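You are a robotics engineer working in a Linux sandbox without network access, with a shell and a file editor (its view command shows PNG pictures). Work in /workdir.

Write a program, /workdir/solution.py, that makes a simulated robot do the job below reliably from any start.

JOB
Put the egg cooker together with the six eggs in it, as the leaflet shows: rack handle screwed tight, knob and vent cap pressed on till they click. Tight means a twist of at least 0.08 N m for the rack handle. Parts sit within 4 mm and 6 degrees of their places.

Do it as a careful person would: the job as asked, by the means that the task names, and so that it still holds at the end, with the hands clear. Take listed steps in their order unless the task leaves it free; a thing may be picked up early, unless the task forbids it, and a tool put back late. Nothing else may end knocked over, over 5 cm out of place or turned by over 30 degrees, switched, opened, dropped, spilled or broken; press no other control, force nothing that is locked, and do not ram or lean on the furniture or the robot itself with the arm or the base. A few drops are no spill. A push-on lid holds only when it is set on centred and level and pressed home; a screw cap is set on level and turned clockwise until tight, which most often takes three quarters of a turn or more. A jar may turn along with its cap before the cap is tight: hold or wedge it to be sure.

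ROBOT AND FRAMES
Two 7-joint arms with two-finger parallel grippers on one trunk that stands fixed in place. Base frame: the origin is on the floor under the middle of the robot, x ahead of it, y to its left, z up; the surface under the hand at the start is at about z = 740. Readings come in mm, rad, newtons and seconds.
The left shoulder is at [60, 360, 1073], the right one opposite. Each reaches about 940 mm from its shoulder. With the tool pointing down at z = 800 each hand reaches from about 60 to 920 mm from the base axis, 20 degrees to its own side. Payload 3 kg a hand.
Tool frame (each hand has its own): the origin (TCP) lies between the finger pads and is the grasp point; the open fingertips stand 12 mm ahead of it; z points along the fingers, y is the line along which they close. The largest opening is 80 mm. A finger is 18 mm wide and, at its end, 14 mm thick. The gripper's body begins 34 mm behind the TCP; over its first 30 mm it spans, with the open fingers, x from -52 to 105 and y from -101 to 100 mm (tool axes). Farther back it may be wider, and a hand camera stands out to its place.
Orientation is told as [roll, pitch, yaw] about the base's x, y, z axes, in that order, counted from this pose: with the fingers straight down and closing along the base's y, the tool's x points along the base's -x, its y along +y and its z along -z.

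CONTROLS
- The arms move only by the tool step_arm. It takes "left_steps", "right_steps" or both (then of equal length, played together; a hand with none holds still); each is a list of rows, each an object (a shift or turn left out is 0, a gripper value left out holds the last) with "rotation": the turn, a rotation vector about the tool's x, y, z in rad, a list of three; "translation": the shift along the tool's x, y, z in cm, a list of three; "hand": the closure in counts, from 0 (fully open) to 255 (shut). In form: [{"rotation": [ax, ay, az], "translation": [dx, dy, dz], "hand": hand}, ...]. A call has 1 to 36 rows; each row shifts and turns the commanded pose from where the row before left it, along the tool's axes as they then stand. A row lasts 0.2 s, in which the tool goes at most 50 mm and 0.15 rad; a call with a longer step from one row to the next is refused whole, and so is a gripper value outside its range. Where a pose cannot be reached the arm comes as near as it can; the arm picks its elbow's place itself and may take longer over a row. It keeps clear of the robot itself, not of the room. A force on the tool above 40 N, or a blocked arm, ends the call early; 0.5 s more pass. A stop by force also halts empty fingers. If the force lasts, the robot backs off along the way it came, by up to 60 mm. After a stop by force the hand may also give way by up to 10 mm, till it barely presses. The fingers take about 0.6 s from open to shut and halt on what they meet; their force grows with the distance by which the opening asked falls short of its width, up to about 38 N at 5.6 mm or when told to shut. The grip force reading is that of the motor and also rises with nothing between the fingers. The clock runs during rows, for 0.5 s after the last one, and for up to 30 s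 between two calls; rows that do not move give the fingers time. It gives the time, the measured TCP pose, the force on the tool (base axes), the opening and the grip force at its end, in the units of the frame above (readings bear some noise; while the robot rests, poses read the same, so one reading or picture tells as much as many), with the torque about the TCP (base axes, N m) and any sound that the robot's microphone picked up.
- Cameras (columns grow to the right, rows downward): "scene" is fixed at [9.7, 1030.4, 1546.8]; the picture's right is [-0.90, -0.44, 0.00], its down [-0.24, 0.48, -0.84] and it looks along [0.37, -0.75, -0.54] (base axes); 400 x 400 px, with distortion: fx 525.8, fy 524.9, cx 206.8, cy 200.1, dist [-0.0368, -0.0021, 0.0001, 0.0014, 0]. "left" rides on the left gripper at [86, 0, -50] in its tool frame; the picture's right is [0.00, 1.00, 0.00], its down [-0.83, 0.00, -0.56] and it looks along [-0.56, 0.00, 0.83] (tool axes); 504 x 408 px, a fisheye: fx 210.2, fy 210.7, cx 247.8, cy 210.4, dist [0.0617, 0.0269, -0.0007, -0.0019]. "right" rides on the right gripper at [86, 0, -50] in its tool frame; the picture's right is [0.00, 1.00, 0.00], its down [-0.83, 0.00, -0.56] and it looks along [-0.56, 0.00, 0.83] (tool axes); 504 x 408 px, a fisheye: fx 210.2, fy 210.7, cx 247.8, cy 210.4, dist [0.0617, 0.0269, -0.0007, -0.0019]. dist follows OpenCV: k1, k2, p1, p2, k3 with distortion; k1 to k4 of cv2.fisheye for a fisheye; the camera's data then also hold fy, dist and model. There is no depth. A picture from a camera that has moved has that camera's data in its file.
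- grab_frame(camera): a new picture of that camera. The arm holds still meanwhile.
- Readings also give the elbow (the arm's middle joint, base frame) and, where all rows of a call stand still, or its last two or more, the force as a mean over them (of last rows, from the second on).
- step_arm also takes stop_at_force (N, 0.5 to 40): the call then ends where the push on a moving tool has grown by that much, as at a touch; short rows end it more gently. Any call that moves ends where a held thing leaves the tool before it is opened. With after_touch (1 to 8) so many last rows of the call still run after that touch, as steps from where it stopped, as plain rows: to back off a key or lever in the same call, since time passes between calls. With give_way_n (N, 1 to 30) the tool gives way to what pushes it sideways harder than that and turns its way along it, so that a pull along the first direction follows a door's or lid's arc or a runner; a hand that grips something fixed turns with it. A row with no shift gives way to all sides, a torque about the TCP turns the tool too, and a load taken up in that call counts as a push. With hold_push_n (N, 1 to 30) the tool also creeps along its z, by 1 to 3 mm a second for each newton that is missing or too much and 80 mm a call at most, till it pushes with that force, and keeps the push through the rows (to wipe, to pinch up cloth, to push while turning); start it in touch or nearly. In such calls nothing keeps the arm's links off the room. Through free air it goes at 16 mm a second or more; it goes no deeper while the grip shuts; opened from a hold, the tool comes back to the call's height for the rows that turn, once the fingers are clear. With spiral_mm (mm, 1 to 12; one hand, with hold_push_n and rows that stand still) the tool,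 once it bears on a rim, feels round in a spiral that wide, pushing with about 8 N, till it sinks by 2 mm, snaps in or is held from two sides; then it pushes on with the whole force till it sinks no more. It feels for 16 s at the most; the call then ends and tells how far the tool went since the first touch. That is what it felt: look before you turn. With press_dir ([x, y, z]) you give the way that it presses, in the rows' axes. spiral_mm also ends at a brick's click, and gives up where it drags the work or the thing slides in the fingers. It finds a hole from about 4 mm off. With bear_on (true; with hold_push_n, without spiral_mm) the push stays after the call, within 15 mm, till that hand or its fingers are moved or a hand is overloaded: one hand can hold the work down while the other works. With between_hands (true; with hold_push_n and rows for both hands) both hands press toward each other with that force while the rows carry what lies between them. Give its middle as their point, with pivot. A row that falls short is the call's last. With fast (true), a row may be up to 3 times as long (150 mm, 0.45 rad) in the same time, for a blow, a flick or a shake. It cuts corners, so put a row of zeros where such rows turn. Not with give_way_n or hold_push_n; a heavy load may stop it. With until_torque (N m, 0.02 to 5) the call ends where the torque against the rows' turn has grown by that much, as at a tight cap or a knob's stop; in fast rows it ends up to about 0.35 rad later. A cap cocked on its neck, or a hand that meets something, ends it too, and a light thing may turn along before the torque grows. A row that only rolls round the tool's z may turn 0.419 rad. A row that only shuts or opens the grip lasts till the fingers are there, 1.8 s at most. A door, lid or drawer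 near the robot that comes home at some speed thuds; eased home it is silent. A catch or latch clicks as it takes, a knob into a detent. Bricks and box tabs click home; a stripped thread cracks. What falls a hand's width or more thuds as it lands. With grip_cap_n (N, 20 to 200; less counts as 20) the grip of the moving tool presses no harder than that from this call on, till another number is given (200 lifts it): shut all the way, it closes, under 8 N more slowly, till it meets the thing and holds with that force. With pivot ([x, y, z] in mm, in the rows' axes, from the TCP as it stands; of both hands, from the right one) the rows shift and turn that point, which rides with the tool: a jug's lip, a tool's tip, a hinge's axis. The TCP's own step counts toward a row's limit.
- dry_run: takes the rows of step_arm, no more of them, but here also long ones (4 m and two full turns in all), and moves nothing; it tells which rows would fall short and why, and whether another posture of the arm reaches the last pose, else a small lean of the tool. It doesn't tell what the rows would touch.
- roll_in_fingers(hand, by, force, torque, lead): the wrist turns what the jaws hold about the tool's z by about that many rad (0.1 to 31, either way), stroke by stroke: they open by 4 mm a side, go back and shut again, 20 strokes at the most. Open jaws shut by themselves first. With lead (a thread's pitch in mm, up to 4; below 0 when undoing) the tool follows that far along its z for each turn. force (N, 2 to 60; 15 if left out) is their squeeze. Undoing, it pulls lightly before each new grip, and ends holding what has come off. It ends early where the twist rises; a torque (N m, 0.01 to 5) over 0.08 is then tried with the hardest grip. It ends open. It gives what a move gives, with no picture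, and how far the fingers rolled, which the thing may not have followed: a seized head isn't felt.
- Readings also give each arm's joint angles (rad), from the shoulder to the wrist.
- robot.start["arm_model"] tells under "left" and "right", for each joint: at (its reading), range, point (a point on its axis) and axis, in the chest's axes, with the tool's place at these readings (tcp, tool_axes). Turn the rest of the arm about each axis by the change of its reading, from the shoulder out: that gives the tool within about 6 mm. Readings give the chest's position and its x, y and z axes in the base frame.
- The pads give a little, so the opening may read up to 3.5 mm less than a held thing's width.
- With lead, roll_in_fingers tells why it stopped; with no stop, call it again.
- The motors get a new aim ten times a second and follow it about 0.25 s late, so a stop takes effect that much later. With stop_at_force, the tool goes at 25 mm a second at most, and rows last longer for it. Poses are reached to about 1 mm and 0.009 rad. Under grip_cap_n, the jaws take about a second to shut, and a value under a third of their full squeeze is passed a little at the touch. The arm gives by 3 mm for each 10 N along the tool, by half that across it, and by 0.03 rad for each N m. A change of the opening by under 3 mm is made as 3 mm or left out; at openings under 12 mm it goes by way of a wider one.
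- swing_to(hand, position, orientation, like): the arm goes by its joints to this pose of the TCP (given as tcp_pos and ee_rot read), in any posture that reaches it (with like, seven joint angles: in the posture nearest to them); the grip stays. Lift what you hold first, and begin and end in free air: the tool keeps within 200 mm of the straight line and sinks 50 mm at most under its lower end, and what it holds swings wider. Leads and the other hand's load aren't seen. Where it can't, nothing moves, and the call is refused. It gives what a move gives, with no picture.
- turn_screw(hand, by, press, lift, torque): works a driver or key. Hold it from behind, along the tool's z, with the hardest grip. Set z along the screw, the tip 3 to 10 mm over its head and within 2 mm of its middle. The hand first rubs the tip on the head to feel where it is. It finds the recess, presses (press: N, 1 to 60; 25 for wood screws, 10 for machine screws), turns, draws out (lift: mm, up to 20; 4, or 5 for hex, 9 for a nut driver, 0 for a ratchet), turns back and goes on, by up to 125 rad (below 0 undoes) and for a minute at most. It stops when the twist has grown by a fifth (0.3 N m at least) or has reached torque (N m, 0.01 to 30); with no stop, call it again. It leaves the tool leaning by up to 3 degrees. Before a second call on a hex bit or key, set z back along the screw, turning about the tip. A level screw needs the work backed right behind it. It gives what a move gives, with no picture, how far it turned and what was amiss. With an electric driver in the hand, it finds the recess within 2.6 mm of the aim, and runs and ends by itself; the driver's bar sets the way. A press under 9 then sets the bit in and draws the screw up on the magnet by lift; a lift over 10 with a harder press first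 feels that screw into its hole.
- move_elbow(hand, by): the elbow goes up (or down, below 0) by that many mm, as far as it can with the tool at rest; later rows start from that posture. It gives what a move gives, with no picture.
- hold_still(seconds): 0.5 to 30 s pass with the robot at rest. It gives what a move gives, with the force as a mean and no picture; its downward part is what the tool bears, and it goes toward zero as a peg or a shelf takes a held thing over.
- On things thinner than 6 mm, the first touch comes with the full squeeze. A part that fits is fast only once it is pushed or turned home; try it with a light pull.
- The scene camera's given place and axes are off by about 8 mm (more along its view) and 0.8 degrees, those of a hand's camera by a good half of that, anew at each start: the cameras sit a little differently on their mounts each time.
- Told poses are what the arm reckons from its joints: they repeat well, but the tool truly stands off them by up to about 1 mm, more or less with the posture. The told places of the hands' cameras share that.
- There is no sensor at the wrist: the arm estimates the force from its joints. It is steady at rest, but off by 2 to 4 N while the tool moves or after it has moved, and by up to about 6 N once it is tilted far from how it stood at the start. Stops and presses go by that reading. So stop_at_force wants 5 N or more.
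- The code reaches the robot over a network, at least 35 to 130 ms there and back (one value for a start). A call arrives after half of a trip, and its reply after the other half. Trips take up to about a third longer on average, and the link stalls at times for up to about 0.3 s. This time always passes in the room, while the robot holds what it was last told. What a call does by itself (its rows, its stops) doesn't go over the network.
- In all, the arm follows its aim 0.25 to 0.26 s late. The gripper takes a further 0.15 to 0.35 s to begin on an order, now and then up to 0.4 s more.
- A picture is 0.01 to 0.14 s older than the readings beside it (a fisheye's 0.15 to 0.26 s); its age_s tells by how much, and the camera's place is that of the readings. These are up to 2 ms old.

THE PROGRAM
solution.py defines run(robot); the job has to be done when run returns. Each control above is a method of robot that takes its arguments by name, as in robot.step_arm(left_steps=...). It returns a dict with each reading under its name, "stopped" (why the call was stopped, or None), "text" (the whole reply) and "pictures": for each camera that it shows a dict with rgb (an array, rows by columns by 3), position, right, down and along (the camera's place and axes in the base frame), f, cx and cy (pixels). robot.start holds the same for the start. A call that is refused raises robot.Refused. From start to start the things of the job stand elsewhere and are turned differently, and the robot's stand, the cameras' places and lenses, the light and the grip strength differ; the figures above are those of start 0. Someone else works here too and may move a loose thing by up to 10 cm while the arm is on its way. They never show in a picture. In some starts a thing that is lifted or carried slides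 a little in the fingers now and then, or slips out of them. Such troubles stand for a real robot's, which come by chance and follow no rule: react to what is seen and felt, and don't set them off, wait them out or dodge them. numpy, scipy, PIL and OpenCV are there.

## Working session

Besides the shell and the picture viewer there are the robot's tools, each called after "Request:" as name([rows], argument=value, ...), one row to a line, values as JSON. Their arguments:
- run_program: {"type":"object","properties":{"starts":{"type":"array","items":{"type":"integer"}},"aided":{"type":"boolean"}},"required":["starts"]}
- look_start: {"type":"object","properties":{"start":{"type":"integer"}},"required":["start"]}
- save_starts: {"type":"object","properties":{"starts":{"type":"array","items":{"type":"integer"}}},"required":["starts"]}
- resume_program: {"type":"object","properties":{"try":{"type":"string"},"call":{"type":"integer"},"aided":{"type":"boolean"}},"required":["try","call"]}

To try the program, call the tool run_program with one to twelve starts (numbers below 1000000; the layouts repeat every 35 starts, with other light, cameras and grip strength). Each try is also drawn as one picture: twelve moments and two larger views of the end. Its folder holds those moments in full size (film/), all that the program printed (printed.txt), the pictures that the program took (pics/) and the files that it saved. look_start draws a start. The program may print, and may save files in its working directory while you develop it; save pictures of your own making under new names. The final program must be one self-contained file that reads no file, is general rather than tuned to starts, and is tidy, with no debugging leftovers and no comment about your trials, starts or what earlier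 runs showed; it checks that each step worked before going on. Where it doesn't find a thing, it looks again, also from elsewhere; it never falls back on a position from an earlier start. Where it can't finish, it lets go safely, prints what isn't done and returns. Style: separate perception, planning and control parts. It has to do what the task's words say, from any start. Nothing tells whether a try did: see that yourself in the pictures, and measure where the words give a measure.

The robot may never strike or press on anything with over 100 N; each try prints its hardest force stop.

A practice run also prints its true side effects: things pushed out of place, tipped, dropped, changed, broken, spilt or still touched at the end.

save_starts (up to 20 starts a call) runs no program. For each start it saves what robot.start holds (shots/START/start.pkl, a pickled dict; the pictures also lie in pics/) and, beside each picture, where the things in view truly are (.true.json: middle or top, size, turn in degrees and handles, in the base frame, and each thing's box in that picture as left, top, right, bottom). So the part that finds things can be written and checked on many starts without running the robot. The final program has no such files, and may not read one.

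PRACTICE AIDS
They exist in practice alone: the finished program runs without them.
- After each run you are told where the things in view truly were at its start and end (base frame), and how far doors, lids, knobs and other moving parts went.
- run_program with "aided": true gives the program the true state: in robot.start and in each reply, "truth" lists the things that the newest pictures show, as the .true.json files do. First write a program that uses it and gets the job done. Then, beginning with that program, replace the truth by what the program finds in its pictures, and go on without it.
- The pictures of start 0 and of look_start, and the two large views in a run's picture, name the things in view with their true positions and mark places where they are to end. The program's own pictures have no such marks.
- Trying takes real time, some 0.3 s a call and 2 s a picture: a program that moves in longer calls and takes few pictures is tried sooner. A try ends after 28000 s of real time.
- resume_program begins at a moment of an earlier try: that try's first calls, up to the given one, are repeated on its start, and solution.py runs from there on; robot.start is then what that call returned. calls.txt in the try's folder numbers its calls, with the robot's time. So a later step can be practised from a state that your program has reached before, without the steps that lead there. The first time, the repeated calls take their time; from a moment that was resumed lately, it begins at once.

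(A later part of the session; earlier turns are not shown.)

```bash
cd /workdir; cat src/c_parts.py; cat src/d_see3.py
```

```text
# -----------------------------------------------------------------------------
# The cooker's parts and the hand.  A part's y axis runs along its long side;
# the base's control panel lies on its -x side.
# -----------------------------------------------------------------------------

WELL, SHAFT = (-114.0, -40.0), (-111.0, 38.0)
EGG_HOLES = [(x, y) for y in (0, -60, 60) for x in (35, -35)]
EGG_ROCKS = 7.5  # an egg in its hole rocks about a point this far under its middle
EGG_TAPER = 0.04  # by which share an egg is wider toward its foot, and narrower toward its tip
CUP_HOLES = [(x, y) for x in (32.7, -32.7) for y in (-50, 50)]


def lip(z0, z1):
    """The low wall round the top of the base and of the tier."""
    return ([Prism((2, 82), 1, z0, z1, (x, 0)) for x in (-69, 69)]
            + [Prism((55, 2), 1, z0, z1, (0, y)) for y in (-96, 96)]
            + [Prism(3, 3, z0, z1, (x, y)) for x in (-63, 63) for y in (-90, 90)])


def egg_profile():
    angles = np.linspace(0.15, math.pi - 0.15, 15)
    return list(zip(21.3 * np.sin(angles) * (1 + EGG_TAPER * np.cos(angles)), 28 - 28.05 * np.cos(angles)))


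BASE = Shape(
    "base",
    [Prism((77, 104), 31, 0, 40.5), Prism((40, 74.5), 12.5, 0, 28, (-102.3, 0)), *lip(40, 56),
     Prism((5, 75), 1, 40, 47.5, (-72, 0)), Lathe([(2.8, 28), (2.8, 39)], -BRIGHT, SHAFT)],
    [Loop((66.6, 93.5), 20, 56, -BRIGHT), Loop((66.6, 93.5), 20, 40.7, BRIGHT),
     Loop((76.6, 103.4), 31, 47.6, BRIGHT + PALE / 2, keep=lambda p: p[:, 0] > -60),
     Loop((40, 74.1), 12.5, 28, BRIGHT + PALE / 2, (-101.6, 0), keep=lambda p: p[:, 0] < -84),
     circle(16.5, 28, -BRIGHT, WELL)],
    tint=(-0.15, 0.29, 0.3), symmetry=2 * math.pi, decks=(14, 28, 40))
RACK = Shape(
    "rack",
    [Prism((65, 92), 18, 0, 15), Lathe([(7.8, 19), (7.8, 41)], -BRIGHT), Lathe([(3, 41), (3, 51)], -TEAL)],
    [Loop((64.7, 91.5), 18, 19.6, TEAL + BRIGHT), *(circle(18.5, 19.6, -BRIGHT, at) for at in EGG_HOLES),
     *(circle(16, 15, -TEAL, at) for at in EGG_HOLES)],
    tint=(-0.67, 0.29, -0.15), symmetry=math.pi, decks=(5, 12, 19), bulk=[Prism((65, 92), 18, 0, 19)])
TIER = Shape(
    "upper tier",
    [Prism((75, 102), 28, 0, 88), *lip(88, 96), Lathe([(7.8, 88), (7.8, 118)], -BRIGHT)],
    [Loop((66.2, 93.1), 20, 96, -BRIGHT), Loop((74.5, 101.4), 28, 88, BRIGHT),
     *(circle(24.9, 88, -BRIGHT, at) for at in CUP_HOLES)],
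    tint=(-0.14, 0.2, 0.15), symmetry=math.pi, decks=(74, 88))
LID = Shape(
    "lid",
    [Prism((75, 102), 28, 0, 20), Prism((69, 96), 22, 20, 34), Prism((61.5, 88.7), 14.5, 34, 46),
     Lathe([(15.8, 46.4), (12.8, 50), (11.8, 50.5), (11.8, 70.3), (5.8, 70.3), (5.8, 77)], -BRIGHT)],
    [Loop((61.1, 88.1), 14.5, 47.2, BRIGHT), Loop((74.6, 101.5), 28, 18, PALE / 2 + TEAL / 2)],
    tint=(-0.2, 0.27, 0.05), plain=0.4, symmetry=math.pi, decks=(46,))
CUP = Shape("poaching cup", [Lathe([(19.3, 0), (21.5, 13.5), (27.5, 13.5), (28.3, 32)], RED)],
            [circle(25.8, 32, -BRIGHT)], tint=(0.39, -0.38, -0.6), fallen=(58.7, 87.5, 180))
KNOB = Shape("timer knob", [Lathe([(14.5, 0), (13, 18)], -BRIGHT)], [circle(3, 0, -BRIGHT)],
             tint=(-0.15, 0.19, -0.75), plain=0.55, fallen=(94.8, 180))
CAP = Shape("vent cap", [Lathe([(11.8, 0), (11.8, 12.4), (9.8, 14.7)], RED)], [circle(5.8, 0, -BRIGHT)],
            tint=(0.67, 0.13, -0.37), plain=0.6, fallen=(90, 180))
BEAKER = Shape("water beaker", [Lathe([(12.6, 0), (17, 66)], ANY)],
               [circle(14.6, 66, -BRIGHT), circle(17.2, 66, BRIGHT)],
               tint=(-0.08, 0.14, -0.3), plain=0.45, fallen=(86.2,))
EGG = Shape("egg", [Lathe(egg_profile(), ANY)], tint=(0.02, -0.04, -0.1), plain=0.62, tilts=(0, 87))
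HANDLE = Shape("rack handle", [Lathe([(7.9, 0), (6.8, 26.8), (13.7, 31.6), (13.7, 41.6), (12, 44)], ANY)],
               [circle(11.9, 44, BRIGHT)], tint=(-0.68, 0.23, -0.35), tilts=(0, 79), fallen=(180,))
LEAFLET = Shape("leaflet", [Prism((153, 210), 1, 0, 2)],
                [Loop((148.5, 210), 1, 2, BRIGHT + PALE, (-4.5, 0), keep=lambda p: p[:, 0] > 85, spacing=6)],
                tint=(-0.16, 0.23, 0.25), symmetry=2 * math.pi, tilts=(60,))

# The hand in the tool's axes.
CAMERA = np.array([86.0, 0.0, -50.0])
PALM = Prism((19, 101), 6, -60, -34)
HAND_BODY = [PALM, Prism((26, 102), 8, -106, -60), Prism((17, 18), 1, -80, -42, (-37, 0)),
             Prism((16, 18), 1, -82, -47, (89, 0)), Prism((26, 8), 1, -96, -68, (50, 0))]
# The edges of the dark pads of the fully open fingers, as the hand's camera sees them.
PADS = Shape("pads", [PALM], [Line(*np.multiply(line, (1, side, 1)), -BRIGHT) for side in (-1, 1) for line in (
    ((9, 41, 9), (9, 47, 9), (0, 0, 1)), ((9, 49, 7), (9, 49, -4), (0, 1, 0)),
    ((7, 49, -5.3), (-5, 49, -5.3), (0, 0, -1)), ((-9.5, 41, -5.3), (-9.5, 47, -5.3), (-1, 0, 0)))])


def finger_solids(opening):
    sections = (((9, 7), 7, -8, 12), ((9.5, 7), 12, -19, -8), ((10.5, 10), 16, -34, -19))
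    return [Prism(half, 1, z0, z1, (0, side * (opening / 2 + out)))
            for side in (-1, 1) for half, out, z0, z1 in sections]


def learn_table_tint(views):
    """Takes the commonest yellowish colour of the work area as the table top's."""
    grid = np.mgrid[400:800:8, -450:350:8, TABLE:TABLE + 1].reshape(3, -1).T
    tints = np.concatenate([view.tints(grid[view.sees(grid)]) for view in views])
    mode = np.median(tints[tints[:, 1] < np.median(tints[:, 1])], axis=0)
    for _ in range(10):
        mode = np.average(tints, 0, np.exp(-0.5 * np.sum(((tints - mode) / (0.04, 0.07, 0.3)) ** 2, 1)))
    views[0].mount.table_tint += mode


def likeness(tints, shape, shaded=False):
    """How well colours suit a shape, from 0 to 1; in the hand's shade they are darker and duller."""
    offset = (tints - shape.tint) / (np.array([0.08, 0.1, 0.35]) + 0.3 * np.abs(shape.tint))
    if shaded:
        offset = offset / (1.5, 2.5, 4 if offset[2] < 0 else 1.2)
    return np.exp(-0.5 * np.sum(offset ** 2, -1))


def colour_of(views, part, others):
    """The part's usual tint in the pictures, taken well inside its outline."""
    skin = part.pose.to_world(part.shape.skin[::1 + len(part.shape.skin) // 300])
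    inside = skin + 3 * unit(part.middle - skin)
    tints = np.concatenate([view.tints(inside[view.sees(skin, [part, *others])]) for view in views])
    return np.median(tints, axis=0) if len(tints) else part.shape.tint


def edge_support(views, part, others):
    """How much of the part's edges the pictures show, all round it, from 0 to 1; None if it is hidden."""
    matched, expected = np.zeros(6), np.zeros(6)
    for match in (EdgeMatch(view, part, others, 2.5) for view in views if view.faces(part)):
        if match.count:
            sector = (np.arctan2(match.slope[:, 1], match.slope[:, 0]) * 3 / math.pi % 6).astype(int) % 6
            tolerance = np.maximum(1.5, 1.2 * np.linalg.norm(match.slope, axis=1))
            matched += np.bincount(sector, match.weights(tolerance), 6)
            expected += np.bincount(sector, match.share, 6)
    if expected.sum() < 4:
        return None
    return np.average(np.sqrt(matched / (expected + 1e-6)), weights=np.minimum(expected, 2)) ** 2


def exposure(views, part, others):
    """The largest share of the part's edges that one of the pictures can show."""
    edges = [part.pose.to_world(part.shape.edges(part.pose.to_local(view.camera.p))[0]) for view in views]
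    return max((view.sees(points, [part, *others]).mean() for view, points in zip(views, edges) if len(points)),
               default=0)


def support(views, part, others, shaded=False):
    """How well edges and colours bear out that the part is at its pose, from 0 to 1; None if it is hidden."""
    edges = edge_support(views, part, others)
    if edges is None:
        return None
    colour = likeness(colour_of(views, part, others), part.shape, shaded) ** 0.5
    return edges * colour * (roundness(views, part, others) if part.shape is EGG and not shaded else 1)


def novelty(views, part, others):
    """From 1 where the part's edges in the pictures are its own, to 0 where they are mostly those of the others."""
    own, total = 0, 1e-6
    for view in views:
        match = EdgeMatch(view, part, others, 2.5)
        if match.count:
            weights = match.weights(1.5)
            total += weights.sum()
            for other in others:
                if other.distance(part.middle[None])[0] < part.shape.reach + 60:
                    known = EdgeMatch(view, other, [o for o in others if o is not other], 2.5)
                    if known.count:
                        gaps = match.found[:, None] - known.found
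                        same = ((np.linalg.norm(gaps, axis=2) < 5) & (np.abs(np.sum(gaps * known.across, 2)) < 1.5)
                                & (np.abs(match.across @ known.across.T) > 0.85) & (known.strength > 0.05))
                        weights = weights * ~same.any(1)
            own += weights.sum()
    return np.clip((own / total - 0.2) / 0.4, 0, 1)


def roundness(views, egg, others):
    """Whether the egg's place is shaded like a ball lit from above, from 0 to 1."""
    points = egg.pose.to_world(EGG.skin)
    normals = unit((EGG.skin - EGG.middle) * (1, 1, 0.57)) @ egg.pose.R.T
    scores = []
    for view in views:
        seen = view.sees(points, others) & (np.sum(normals * unit(view.camera.p - points), 1) > 0.35)
        if seen.sum() > 30:
            terms = np.column_stack([normals[seen], np.ones(seen.sum())])
            brightness = view.tints(points[seen])[:, 2]
            light = np.linalg.lstsq(terms, brightness, rcond=None)[0]
            scores.append(np.clip(light[2] / (0.15 + 3 * np.std(brightness - terms @ light)), 0, 1))
    return np.median(scores) if scores else 0.5


def pointedness(views, egg, others):
    """How clearly the outline of a lying egg tapers the way that its axis points; below 0 for the other way."""
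    total = 0
    for match in (EdgeMatch(view, egg, others, 2.5) for view in views):
        if match.count > 20:
            outward = np.sum(match.slope * ((match.local * (1, 1, 0)) @ egg.pose.R.T), 1)
            upending = 2 * EGG_TAPER * outward * (match.local[:, 2] / EGG.middle[2] - 1)
            slopes = np.column_stack([upending, match.motion_slopes(egg.middle) @ doubt(2, 0.1),
                                      np.full(match.count, 0.5)])
            misses, change = match.misses(), np.zeros(8)
            for tolerance in (2, 1, 0.6, 0.6):
                weights = match.weights(math.inf) / (0.4 * (1 + ((misses - slopes @ change) / tolerance) ** 2)) ** 2
                normal = slopes.T @ (slopes * weights[:, None]) + np.diag([0.01] + [1] * 7)
                change = np.linalg.solve(normal, slopes.T @ (weights * misses))
            total += np.clip(1 - 2 * change[0], -2, 2) / np.linalg.inv(normal)[0, 0] ** 2
    return total


def snap(views, part, others, reach, axes=np.eye(3)[:2], fineness=12, width=1):
    """Shifts the part, by up to reach along the axes, to where its edges fit best; tells how well they do."""
    steps = np.indices((2 * fineness + 1,) * len(axes)).reshape(len(axes), -1).T / fineness - 1
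    steps = steps[np.linalg.norm(steps, axis=1) <= 1]
    matches = [match for match in (EdgeMatch(view, part, others, 1) for view in views if view.faces(part))
               if match.count]
    votes = sum(match.votes(reach * steps @ axes, width) for match in matches)
    votes = votes * (1 - 0.1 * np.sum(steps ** 2, 1)) - 1e-6 * np.sum(steps ** 2, 1)
    part.pose = part.pose.shifted(reach * steps[np.argmax(votes)] @ axes)
    return votes.max() / (sum(match.share.sum() for match in matches) + 10)


class TopView:
    """Pictures laid over each other as if seen from straight above, for finding parts on the table."""

    def __init__(self, views, low, high, cell, blur=1.0):
        self.views, self.cell, self.blur = views, cell, blur
        self.xy = np.dstack(np.mgrid[low[0]:high[0]:cell, low[1]:high[1]:cell])
        self._levels, self._edge_maps = {}, {}

    def level(self, z):
        """Each view's weight and tints for the cells of a level plane."""
        if z not in self._levels:
            points = np.dstack([self.xy, np.full(self.xy.shape[:2], TABLE + z)])
            weights, tints = [], []
            for view in self.views:
                clear = cv2.erode(view.sample(view.project(points), view.clear), np.ones((5, 5)))
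                weights.append((clear > 0.99) * unit(view.camera.p - points)[..., 2].astype(np.float32) ** 8)
                tints.append(view.tints(points))
            self._levels[z] = np.array(weights) / (np.sum(weights, 0) + 0.01), np.array(tints)
        return self._levels[z]

    def edge_maps(self, z, cue):
        """Two maps of the edges at a height: their direction, or its double if the cue has no sign."""
        if (z, *cue) not in self._edge_maps:
            total = 0
            to_logs = np.array([[2, -1, -1], [-1, -1, 2], [3, 3, 3]], np.float32) / 3
            for weight, tints in zip(*self.level(z)):
                logs = cv2.GaussianBlur(tints @ to_logs, (0, 0), self.blur)
                dx, dy = np.gradient(logs @ cue.astype(np.float32) if cue.any() else logs, axis=(0, 1))
                if cue.any():
                    maps = -np.array([dx, dy]) / (np.hypot(dx, dy) + 0.04 / self.blur)
                else:
                    xx, xy, yy = (np.sum(a * b, -1) for a, b in ((dx, dx), (dx, dy), (dy, dy)))
                    maps = np.array([xx - yy, 2 * xy]) / (xx + yy + (0.04 / self.blur) ** 2)
                total = total + weight * maps
            self._edge_maps[(z, *cue)] = total
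        return self._edge_maps[(z, *cue)]

    def _gather(self, image, offsets, factors):
        """For each cell, the sum of the image's values at the offsets from it, times the factors."""
        cells = np.round(offsets[:, :2] / self.cell).astype(int)
        size = np.abs(cells).max()
        kernel = np.zeros((2 * size + 1,) * 2, np.float32)
        np.add.at(kernel, tuple((cells + size).T), factors)
        return cv2.filter2D(image, -1, kernel, borderType=cv2.BORDER_CONSTANT)

    def places(self, shape, tilt, count, others=(), floor=0):
        """The likeliest poses for a shape that rests at that tilt and height, clear of the others."""
        rest = shape.resting(tilt).raised(floor)
        points, _, normals, cues = shape.edges(rest.to_local(UP * 3000))
        points, normals = rest.to_world(points), normals @ rest.R.T
        skin = rest.to_world(shape.skin)

        def in_sight(places):
            above = places[:, None] + UP * np.arange(3.0, 2 * shape.reach, 3)[:, None]
            return shape.distance(rest.to_local(above)).min(1) > -0.6

        kept = in_sight(points)
        points, normals, cues = points[kept], unit(normals[kept] * (1, 1, 0)), cues[kept]
        if shape is EGG:  # its top is brighter than its flank, which shows even where its outline doesn't
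            points = np.concatenate([points, points * (0.7, 0.7, 1) + 17 * UP])
            normals, cues = np.tile(normals, (2, 1)), np.concatenate([cues, cues + BRIGHT])
        skin = skin[skin[:, 2] < points[:, 2].max() + 20]
        skin = skin[::1 + len(skin) // 400]
        skin = skin[in_sight(skin)]
        step = 10
        groups = np.column_stack([np.round(points[:, 2] / step) * step, cues])
        weights, tints = self.level(round(np.median(skin[:, 2]) / step) * step)
        colour = np.sum(weights * likeness(tints, shape), 0).astype(np.float32)
        sweep = shape.symmetry or (2 * math.pi if math.sin(tilt) > 0.1 else 0)
        yaws = np.linspace(0, sweep, 1 + round(sweep * shape.reach / (2.5 * self.cell * self.blur)), endpoint=False)
        scores = []
        for yaw in yaws:
            R = about_z(yaw)
            angles = np.arctan2(normals[:, 1], normals[:, 0]) + yaw
            edges = 0
            for group in np.unique(groups, axis=0):
                mine = (groups == group).all(1)
                angle = angles[mine] * (1 if group[1:].any() else 2)
                for image, factors in zip(self.edge_maps(group[0], group[1:]), (np.cos(angle), np.sin(angle))):
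                    edges = edges + self._gather(image, points[mine] @ R.T, factors / len(points))
            scores.append(np.maximum(edges, 0) * self._gather(colour, skin @ R.T, 1 / len(skin)))
        score, yaw = np.max(scores, 0), yaws[np.argmax(scores, 0)]
        middles = np.dstack([self.xy, np.full(score.shape, TABLE + rest.to_world(shape.middle)[2])])
        peaks = (score == ndimage.maximum_filter(score, round(24 / self.cell))) & (score > 0.01)
        for other in others:
            peaks[peaks] = other.distance(middles[peaks]) > 1
        order = np.argsort(-score[peaks])[:count]
        return [Pose.flat(*xy, TABLE, angle) @ rest for xy, angle in zip(self.xy[peaks][order], yaw[peaks][order])]


def sliding(shape, slack, rise=0):
    """The doubt of a part that may be shifted and turned on what it rests on."""
    return doubt([slack, slack, rise], [0, 0, slack / shape.reach])


def on_table(shape, slack):
    """The doubt of a part on the table; an egg may stand a little higher, in its tray."""
    return sliding(shape, slack, 2.5 if shape is EGG else 0)


def tumbled(shape):
    """The doubt of a part that may lean on something."""
    return doubt(4, 8 / shape.reach)


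def rocking(lever, angle, slack):
    """The doubt of a round part that may lean in its seat, about a point that is lever mm under its middle."""
    matrix = doubt(slack, (angle, angle, 0))
    matrix[1, 3], matrix[0, 4] = -lever * angle, lever * angle
    return matrix


def search(top, shape, others, count=1, floor=0, fallen=False):
    """Finds of a shape at a height over the table, clear of the others, as (support, part)."""
    finds = []
    leaning = () if shape.symmetry or shape is EGG else (0.7, 2.3)
    for tilt in (*shape.all_tilts, *leaning) if fallen else shape.tilts:
        for pose in top.places(shape, tilt, count + 3, others, floor):
            part = Part(shape, pose)
            views = sorted((view for view in top.views if view.sees(part.middle[None])[0]),
                           key=lambda view: -unit(view.camera.p - part.middle)[2])[:5]
            if fallen:
                part.pose = pose.raised(6)
                snap(views, part, others, 14, np.eye(3), 6)
                fit(views, [part], [tumbled(shape)], others, (4, 3, 2))
            else:
                snap(views, part, others, 4 * top.cell)
                fit(views, [part], [on_table(shape, 2 * top.cell)], others, (3, 2, 2))
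            score = support(views, part, others) or 0
            finds.append((score * novelty(views, part, others) if fallen and score > 0.1 else score, part))
    return finds


def best_finds(finds, others):
    """The best supported of the finds that overlap neither each other nor the other parts, the best first."""
    best = []
    for score, part in sorted(finds, key=lambda find: -find[0]):
        if not part.overlaps([*others, *(other for _, other in best)]):
            best.append((score, part))
    return best


def attitudes(part):
    """The part, turned about its middle in all the ways in which it may have come to lie."""
    tilts = np.radians((0, 12, 26) if part.shape.symmetry else np.arange(0, 91 if part.shape is EGG else 181, 22.5))
    level = part.pose.turned(swing_between(part.pose.axis, UP), part.middle)
    return [Part(part.shape, level.turned(turn(tilt * about_z(yaw)[:, 0]), part.middle)) for tilt in tilts
            for yaw in np.linspace(0, 2 * math.pi, 1 + round(15 * math.sin(tilt) ** 0.7), endpoint=False)]


def identify(views, guess, others):
    """The best supported way in which a part may lie near a guess, as (support, part)."""
    def fitted(part, doubts, spans):
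        fit(views, [part], [doubts], others, spans)
        score = 0 if part.overlaps(others) else support(views, part, others, shaded=True) or 0
        return score and score * novelty(views, part, others), part

    def best(starts):
        return max((fitted(part, tumbled(shape), (7, 5, 3, 2)) for part in starts), key=lambda find: find[0])

    shape, starts = guess.shape, attitudes(guess)
    votes = [snap(views, part, others, 18, np.eye(3), 6, 2.5) for part in starts]
    score, part = best([Part(shape, guess.pose)] + [starts[index] for index in np.argsort(votes)[-10:]])
    if shape is RACK:  # its rows of holes look alike
        score, part = best(Part(shape, part.pose @ Pose([0, y, 0])) for _, y in EGG_HOLES[::2])
    resting = fitted(Part(shape, shape.settled(part.pose)), sliding(shape, 2, 0.5), (3, 2))
    if resting[0] > score - 0.03 and resting[1].pose.angle_to(part.pose) < 0.12:
        score, part = resting
    if part.shape is EGG and 0.6 < part.pose.tilt:
        ends = [part, part.upended()]
        for egg in ends:
            fit(views, [egg], [doubt(2, 0.05)], others, (3, 2))
        part = max(ends, key=lambda egg: pointedness(views, egg, others))
        log('  ENDS', [round(pointedness(views, egg, others)) for egg in ends], part.pose.axis.round(2))  #DEV
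    return score, part


def map_table(views, parts, cells):
    """Which cells of the table's plane belong to the table, and which of them hold some other, low thing."""
    points = np.column_stack([cells.reshape(-1, 2), np.full(cells.size // 2, TABLE + 8)])
    bare, cluttered = np.zeros(len(points)), np.zeros(len(points))
    for view in views:
        weight = unit(view.camera.p - points)[:, 2] ** 8
        near = np.flatnonzero(weight > 0.02)
        near = near[view.sees(points[near], parts)]
        tints = view.tints(points[near])
        wooden = np.sum((tints[:, :2] / (0.11, 0.17)) ** 2, 1) < 1
        lit = tints[:, 2] > -1.1
        bare[near] += weight[near] * (wooden & lit)
        cluttered[near] += weight[near] * (~wooden & lit)
    bare, cluttered = (a.reshape(cells.shape[:2]) for a in (bare > cluttered, cluttered > 2 * bare))
    labels, _ = ndimage.label(ndimage.binary_opening(bare, np.ones((3, 3))))
    largest = np.argwhere(labels == 1 + np.argmax(np.bincount(labels.ravel())[1:]))
    table = cv2.fillConvexPoly(np.zeros(bare.shape, np.uint8), cv2.convexHull(largest[:, ::-1].astype(np.int32)), 1) > 0
    cluttered = ndimage.binary_opening(cluttered & ndimage.binary_erosion(table, iterations=5), np.ones((4, 4)))
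    return table, ndimage.binary_closing(cluttered, cv2.getStructuringElement(cv2.MORPH_ELLIPSE, (19, 19)))
```

```bash
cd /workdir; cat src/d_see4.py; cat src/f_plan2.py
```

```text
COUNTS = {RACK: 1, BASE: 1, TIER: 1, LID: 1, CUP: 4, BEAKER: 1, HANDLE: 1, KNOB: 1, CAP: 1, EGG: 6}
WORK_AREA = (180, -600), (1000, 560)
SURE, LIKELY = 0.42, 0.25  # support from which a find is believed: at once, and after a closer look


class Scene:
    """What is known to be on the table."""

    def __init__(self):
        self.parts = []
        self.table = self.clutter = None

    def of(self, shape):
        return [part for part in self.parts if part.shape is shape]

    def loose(self):
        """The parts that still lie about."""
        return [part for part in self.parts if part.shape in COUNTS and part.shape is not BASE and not part.on]

    def others(self, *parts):
        return [other for other in self.parts if other not in parts]

    def lacks(self, shape):
        return COUNTS[shape] - len(self.of(shape))

    def missing(self):
        return [shape for shape in COUNTS if self.lacks(shape) > 0]

    def move(self, part, pose):
        """Notes a part's new pose; what it carries goes along."""
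        for rider in self.parts:
            if rider.on is part:
                self.move(rider, pose @ part.pose.inverse() @ rider.pose)
        part.pose = pose

    def calibrate(self, views):
        """Learns the cameras' colours and mounts from the large parts, wherever they stand."""
        for mount in {id(view.mount): view.mount for view in views}.values():
            learn_table_tint([view for view in views if view.mount is mount])
        top, parts = TopView(views, *WORK_AREA, 5), []
        for shape in (RACK, BASE, TIER, LID, CUP):
            parts += [Part(shape, pose) for pose in top.places(shape, 0, COUNTS[shape], parts)]
        fit(views, parts, [on_table(part.shape, 8) for part in parts], spans=(10, 8, 6, 4, 3, 2), calibrate=True)
        self.parts = [part for part in parts if (support(views, part, parts) or 0) > 0.3]

    def refine(self, views):
        """Fits all parts and the cameras' mounts together; the pads tie each camera to its fingers."""
        fit(views + [view.of_hand() for view in views], self.parts + [Part(PADS, Pose())],
            [on_table(part.shape, 2) for part in self.parts] + [doubt(0, 0)], spans=(4, 3, 2, 2), calibrate=True)
        for egg in self.of(EGG):
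            egg.pose = egg.pose.raised(max(0, TABLE - egg.floor))

    def add_leaflet(self, views):
        """The leaflet stands behind the parts, and is in the way of the hands there."""
        nearest = np.median([part.middle[0] for part in self.parts]) + 50
        top = TopView(views, (nearest, WORK_AREA[0][1]), (1250, WORK_AREA[1][1]), 5)
        finds = best_finds(search(top, LEAFLET, self.parts), self.parts)
        log('leaflet', [(round(s, 2), p.middle.round()) for s, p in finds[:2]])  #DEV
        self.parts += [part for _, part in finds[:1]]

    def complete(self, views, needed):
        """Adds missing parts that rest on the table with the needed support; returns places for a closer look."""
        top, hints = TopView(views, *WORK_AREA, 2.5), []
        for shape in self.missing():
            wanted = self.lacks(shape)
            for score, part in best_finds(search(top, shape, self.parts, wanted), self.parts)[:wanted]:
                log('find', shape.name, round(score, 2), part.middle.round(1), round(part.pose.tilt, 2))  #DEV
                if score > needed:
                    self.parts.append(part)
                elif score > 0.1:
                    hints.append(part.middle)
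        return hints

    def guesses(self, views, shape, place):
        """Where a shape that was lost near a place may lie, on the table or on a large part; the likeliest first."""
        finds = search(TopView(views, *WORK_AREA, 2.5), shape, self.parts, self.lacks(shape), fallen=True)
        for carrier in self.parts:
            if carrier.shape.decks and any(unit(view.camera.p - carrier.middle)[2] > 0.65 for view in views):
                top = TopView(views, carrier.pose.p[:2] - 170, carrier.pose.p[:2] + 170, 2.5)
                for deck in carrier.shape.decks:
                    floor = carrier.pose.p[2] + deck - TABLE
                    finds += [(score, part) for score, part in search(top, shape, self.parts, -1, floor, fallen=True)
                              if carrier.distance(np.array([[*part.middle[:2], carrier.pose.p[2] + 8]]))[0] < 0]
        finds = [(score * (1 + math.exp(-np.linalg.norm((part.middle - place)[:2]) / 100)), part)
                 for score, part in finds if score > 0.08]
        log('guesses', shape.name, [(round(s, 2), p.middle.round(), round(np.degrees(p.pose.tilt))) for s, p in best_finds(finds, self.parts)[:4]])  #DEV
        return [part for _, part in best_finds(finds, self.parts)]

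    def _match(self, views, part, guess, doubts, reach, axes=np.eye(3)[:2]):
        """The support for the part's best pose near a guess in close pictures, and that pose."""
        found, others = Part(part.shape, guess), self.others(part)
        if reach:
            snap(views, found, others, reach, axes)
        fit(views, [found], [doubts], others, (4, 3, 2))
        return support(views, found, others, shaded=True) or 0, found.pose

    def locate(self, views, part, doubts, reach=10):
        """Corrects a part's pose from close pictures; tells whether they show it there, or None if it is hidden."""
        score, pose = self._match(views, part, part.pose, doubts, reach)
        log('  locate', part.shape.name, round(score, 2), (pose.to_world(part.shape.middle) - part.middle).round(1), np.degrees(turn_vector(pose.R @ part.pose.R.T)).round(1))  #DEV
        if score < (0.28 if part.shape.reach > 35 else 0.42):
            return False if exposure(views, part, self.others(part)) > 0.3 else None
        self.move(part, pose)
        return True

    def lies_otherwise(self, views, part):
        """Whether pictures that leave a doubt about the part's pose show it plainly at a different tilt."""
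        score = support(views, part, self.others(part), shaded=True) or 0
        if score > part.shape.plain:
            return False
        better, found = identify(views, part, self.others(part))
        log('  OTHERWISE', part.shape.name, round(score, 2), round(better, 2), round(np.degrees(found.pose.tilt)))  #DEV
        return better > max(part.shape.plain, score + 0.1) and abs(found.pose.tilt - part.pose.tilt) > 0.2

    def locate_held(self, view, part):
        """Corrects the pose of a part in the fingers.

        The more it would have slid, the clearer that has to show; most of all along the line of sight.
        """
        axes, sight, finds = view.hand.R, unit(part.middle - view.camera.p), [(0.3, part.pose)]
        for reach, shift, angle, handicap in ((0, 1.3, 0.012, 0), (8, 3, 0.012, 0.1), (12, 4, (0.05, 0.2, 0.05), 0.16)):
            doubts = doubt((shift, 1, shift), angle, axes)
            score, pose = self._match([view], part, part.pose, doubts, reach, axes.T[::2])
            depth = abs((pose.to_world(part.shape.middle) - part.middle) @ sight)
            finds.append((score - handicap - 0.025 * max(0, depth - 2), pose))
        was = Part(part.shape, part.pose)  #DEV
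        part.pose = max(finds, key=lambda find: find[0])[1]
        log('  held', part.shape.name, np.round([f[0] for f in finds[1:]], 2), ((part.middle - was.middle) @ axes).round(1), (np.degrees(turn_vector(part.pose.R @ was.pose.R.T)) @ axes).round(1))  #DEV

    def lean_across(self, view, egg, goal):
        """What a picture can tell of an egg's lean in its hole: its turn about the level line of sight."""
        toward = unit((view.camera.p - egg.middle) * (1, 1, 0))
        pivot = goal.to_world(EGG.middle - UP * EGG_ROCKS)
        score, pose = max((self._match([view], egg, goal.turned(turn(toward * lean), pivot), rocking(EGG_ROCKS, 0.15, 0.5), 0)
                           for lean in (0, -0.17, 0.17)), key=lambda find: find[0])
        log('  lean', round(score, 2), round(np.degrees(turn_vector(swing_between(UP, pose.axis)) @ toward), 1))  #DEV
        return turn_vector(swing_between(UP, pose.axis)) @ toward * toward

    def review(self, views):
        """Forgets loose parts that new pictures no longer show at their places."""
        self.follow_cooker(views)
        for part in self.loose():
            above = [view for view in views
                     if unit(view.camera.p - part.middle)[2] > 0.8 and view.sees(part.middle[None])[0]]
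            if above and self.locate(above, part, sliding(part.shape, 2), 6) is False:
                self.parts.remove(part)

    def stack(self):
        """The cooker's large parts as far as it is built, from the base up."""
        return sorted((part for part in self.parts if part.shape.decks and (part.on or part.shape is BASE)),
                      key=lambda part: part.pose.p[2])

    def follow_cooker(self, views):
        """Measures the cooker anew, and searches for it by its uppermost large part if it has been shifted."""
        base, top = self.stack()[0], self.stack()[-1]
        if self.locate(views, top, sliding(top.shape, 3)) is False:
            area = TopView(views, top.pose.p[:2] - 260, top.pose.p[:2] + 260, 5)
            finds = search(area, top.shape, self.loose(), floor=top.pose.p[2] - TABLE)
            for score, find in best_finds(finds, self.loose())[:1]:
                if score > SURE:
                    self.move(base, top.shape.alike_near(find.pose, top.pose) @ top.pose.inverse() @ base.pose)
        if top.shape is RACK:
            self.locate(views, base, sliding(BASE, 3), 6)
            self.locate(views, top, sliding(RACK, 3), 6)


class Seat:
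    """Where a part belongs: on the part of which other seat, and at which point of it."""

    def __init__(self, shape, on=None, point=(0, 0, 0), entry=0, press=0):
        self.shape, self.on, self.local = shape, on, Pose(point)
        self.entry = entry  # height over the seat at which the part meets the rim or the pin
        self.press = press  # force that makes it click home
        self.part = None
        self.done = False  # the part is in it, and fast if it has to be

    @property
    def goal(self):
        return (self.on.part.pose if self.on.part else self.on.goal) @ self.local

    @property
    def fastens(self):
        return self.press > 0 or self.shape is HANDLE

    def holds(self, part):
        """Whether the part, as it was measured, sits right; one that is still to be made fast stands higher."""
        right = Part(self.shape, self.shape.alike_near(self.goal, part.pose))
        tolerance = 4 + self.fastens * self.entry / 2
        return np.linalg.norm(part.middle - right.middle) < tolerance and part.pose.angle_to(right.pose) < 0.11


def leaflet_steps():
    """The seats in the leaflet's order."""
    base = Seat(BASE)
    rack, tier = Seat(RACK, base, (0, 0, 40), 16), Seat(TIER, base, (0, 0, 47.8), 9)
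    lid = Seat(LID, tier, (0, 0, 87.7), 8)
    return [base, Seat(KNOB, base, (*SHAFT, 29.5), 10, press=24), Seat(BEAKER, base, (*WELL, 14), 14),
            rack, Seat(HANDLE, rack, (0, 0, 41), 11), *(Seat(EGG, rack, (*hole, 5), 6) for hole in EGG_HOLES),
            tier, *(Seat(CUP, tier, (*hole, 74), 13) for hole in CUP_HOLES),
            lid, Seat(CAP, lid, (0, 0, 70.5), 7, press=24)]


class Strategy:
    """Chooses what to move next: the part whose turn it is, or first one that has to make room."""

    ROOMY, CRAMPED = 3.0, 1.5  # clearances of the hand that are wanted, and that will do

    def __init__(self, scene, seats):
        self.scene, self.seats = scene, seats
        self.within_reach = []  # loose parts that the growing cooker won't wall in
        self.shifted = []

    def next_move(self, arms):
        """The next move, or None if there is no way."""
        for shape in dict.fromkeys(seat.shape for seat in self.seats if not seat.part):
            move = self._toward(arms, shape)
            if move and not move.seat:
                self.shifted.append(move.part)
            # Nothing is built on the knob or the beaker: one that can't be got at yet may wait.
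            if move or shape not in (KNOB, BEAKER) or shape in self.scene.missing():
                return move
        return None

    def _toward(self, arms, shape):
        """A move that brings a part of the shape into its seat, or nearer to that."""
        seats = [seat for seat in self.seats if seat.shape is shape and not seat.part]
        parts = [part for part in self.scene.loose() if part.shape is shape]
        move = self._take_down(arms, seats) or self._rescue(arms, shape)
        if move:
            return move
        move = self._direct(arms, parts, seats, self.scene.clutter)
        if move is None or move.clearance < self.ROOMY:
            needs = (self.ROOMY,) if move else (self.ROOMY, self.CRAMPED)
            ways = (self._make_room(arms, part, seats[0].goal, need) or self._turn_over(arms, part, need)
                    for need in needs for part in parts)
            move = next(filter(None, ways), None) or move
        into_the_open = (shift for part in parts if part.pose.tilt > 0.3 for shift in self._shifts(arms, part))
        dug_out = (shift for part in parts for shift in self._dig_out(arms, part))
        return move or next(into_the_open, None) or self._direct(arms, parts, seats, None) or next(dug_out, None)

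    def _planner(self, part, others=None):
        return Planner(part, self.scene.others(part) if others is None else others, self.scene.clutter)

    def _direct(self, arms, parts, seats, clutter):
        """The best move of one of the parts into one of the seats; what lies on its side goes first."""
        planners = [Planner(part, self.scene.others(part), clutter) for part in parts]
        moves = []
        for seat in seats:
            for move in filter(None, (planner.transfer(arms, seat.goal) for planner in planners)):
                move.seat = seat
                moves.append(move)
            if any(move.clearance >= self.ROOMY for move in moves):
                break
        return max(moves, default=None,
                   key=lambda move: (move.clearance >= self.ROOMY, move.part.pose.tilt > 0.5, move.merit))

    def _shifts(self, arms, part, away_from=None):
        if self.shifted.count(part) >= 2:
            return ()
        return self._planner(part).shifts(arms, self.scene.table, away_from)

    def _take_down(self, arms, seats):
        """A move of a loose part that lies on another one: into a seat if its turn has come, else to the table."""
        for part in self.scene.loose():
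            if part.floor > TABLE + 10:
                move = self._direct(arms, [part], seats, None) if part.shape is seats[0].shape else None
                move = move or next(itertools.chain(self._shifts(arms, part), self._dig_out(arms, part)), None)
                if move:
                    return move
        return None

    def _turn_over(self, arms, part, need):
        if part.pose.tilt < 0.5 or self.shifted.count(part) >= 3:
            return None
        moves = self._planner(part).turn_overs(arms, self.scene.table)
        return next((move for move in moves if move.clearance >= need), None)

    def _neighbours(self, part):
        """The loose parts that may be in the hand's way at a part, the nearest first."""
        def gap(other):
            return np.linalg.norm((other.skin - part.middle)[:, :2], axis=1).min()

        return sorted((other for other in self.scene.loose() if other is not part and gap(other) < 130), key=gap)

    def _dig_out(self, arms, part):
        """Shifts of the neighbours of a part that could be taken but for them."""
        neighbours = self._neighbours(part)
        if self._planner(part, self.scene.others(part, *neighbours)).any_picks(arms):
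            for other in neighbours:
                yield from self._shifts(arms, other, part)

    def _make_room(self, arms, part, goal, need):
        """A shift of the part, or of a neighbour, after which it can go to the goal with the needed clearance."""
        def clears(mover, pose):
            """Whether it can with the mover at the pose, or gone if that is None."""
            moved = [Part(mover.shape, pose)] if pose else []
            subject, extra = (moved[0], []) if mover is part else (part, moved)
            move = self._planner(subject, self.scene.others(part, mover) + extra).transfer(arms, goal)
            return move is not None and move.clearance >= need

        for mover in [part, *sorted(self._neighbours(part), key=lambda other: other.shape is EGG)]:
            if mover is part or clears(mover, None):
                for move in self._shifts(arms, mover, None if mover is part else part):
                    if move.clearance >= need and clears(mover, move.place.part_pose):
                        return move
        return None

    def _rescue(self, arms, due):
        """A shift of a part that would be walled in by the time its turn comes."""
        for part in self.scene.loose():
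            if part in self.within_reach or part.shape.symmetry or part.shape is due:
                continue
            last = max(i for i, seat in enumerate(self.seats) if seat.shape is part.shape)
            coming = [Part(seat.shape, seat.goal) for seat in self.seats[:last] if not seat.part]
            gone = [other for other in self.scene.loose() if any(other.shape is new.shape for new in coming)]
            world = self.scene.others(part, *gone) + coming

            def room(pose):
                picks = self._planner(Part(part.shape, pose), world).any_picks(arms)
                return max((pick.clearance for _, _, pick in picks), default=0)

            left = room(part.pose)
            if left >= self.ROOMY:
                self.within_reach.append(part)
                continue
            for move in self._shifts(arms, part):
                if move.clearance > left and room(move.place.part_pose) >= self.ROOMY:
                    return move
        return None
```

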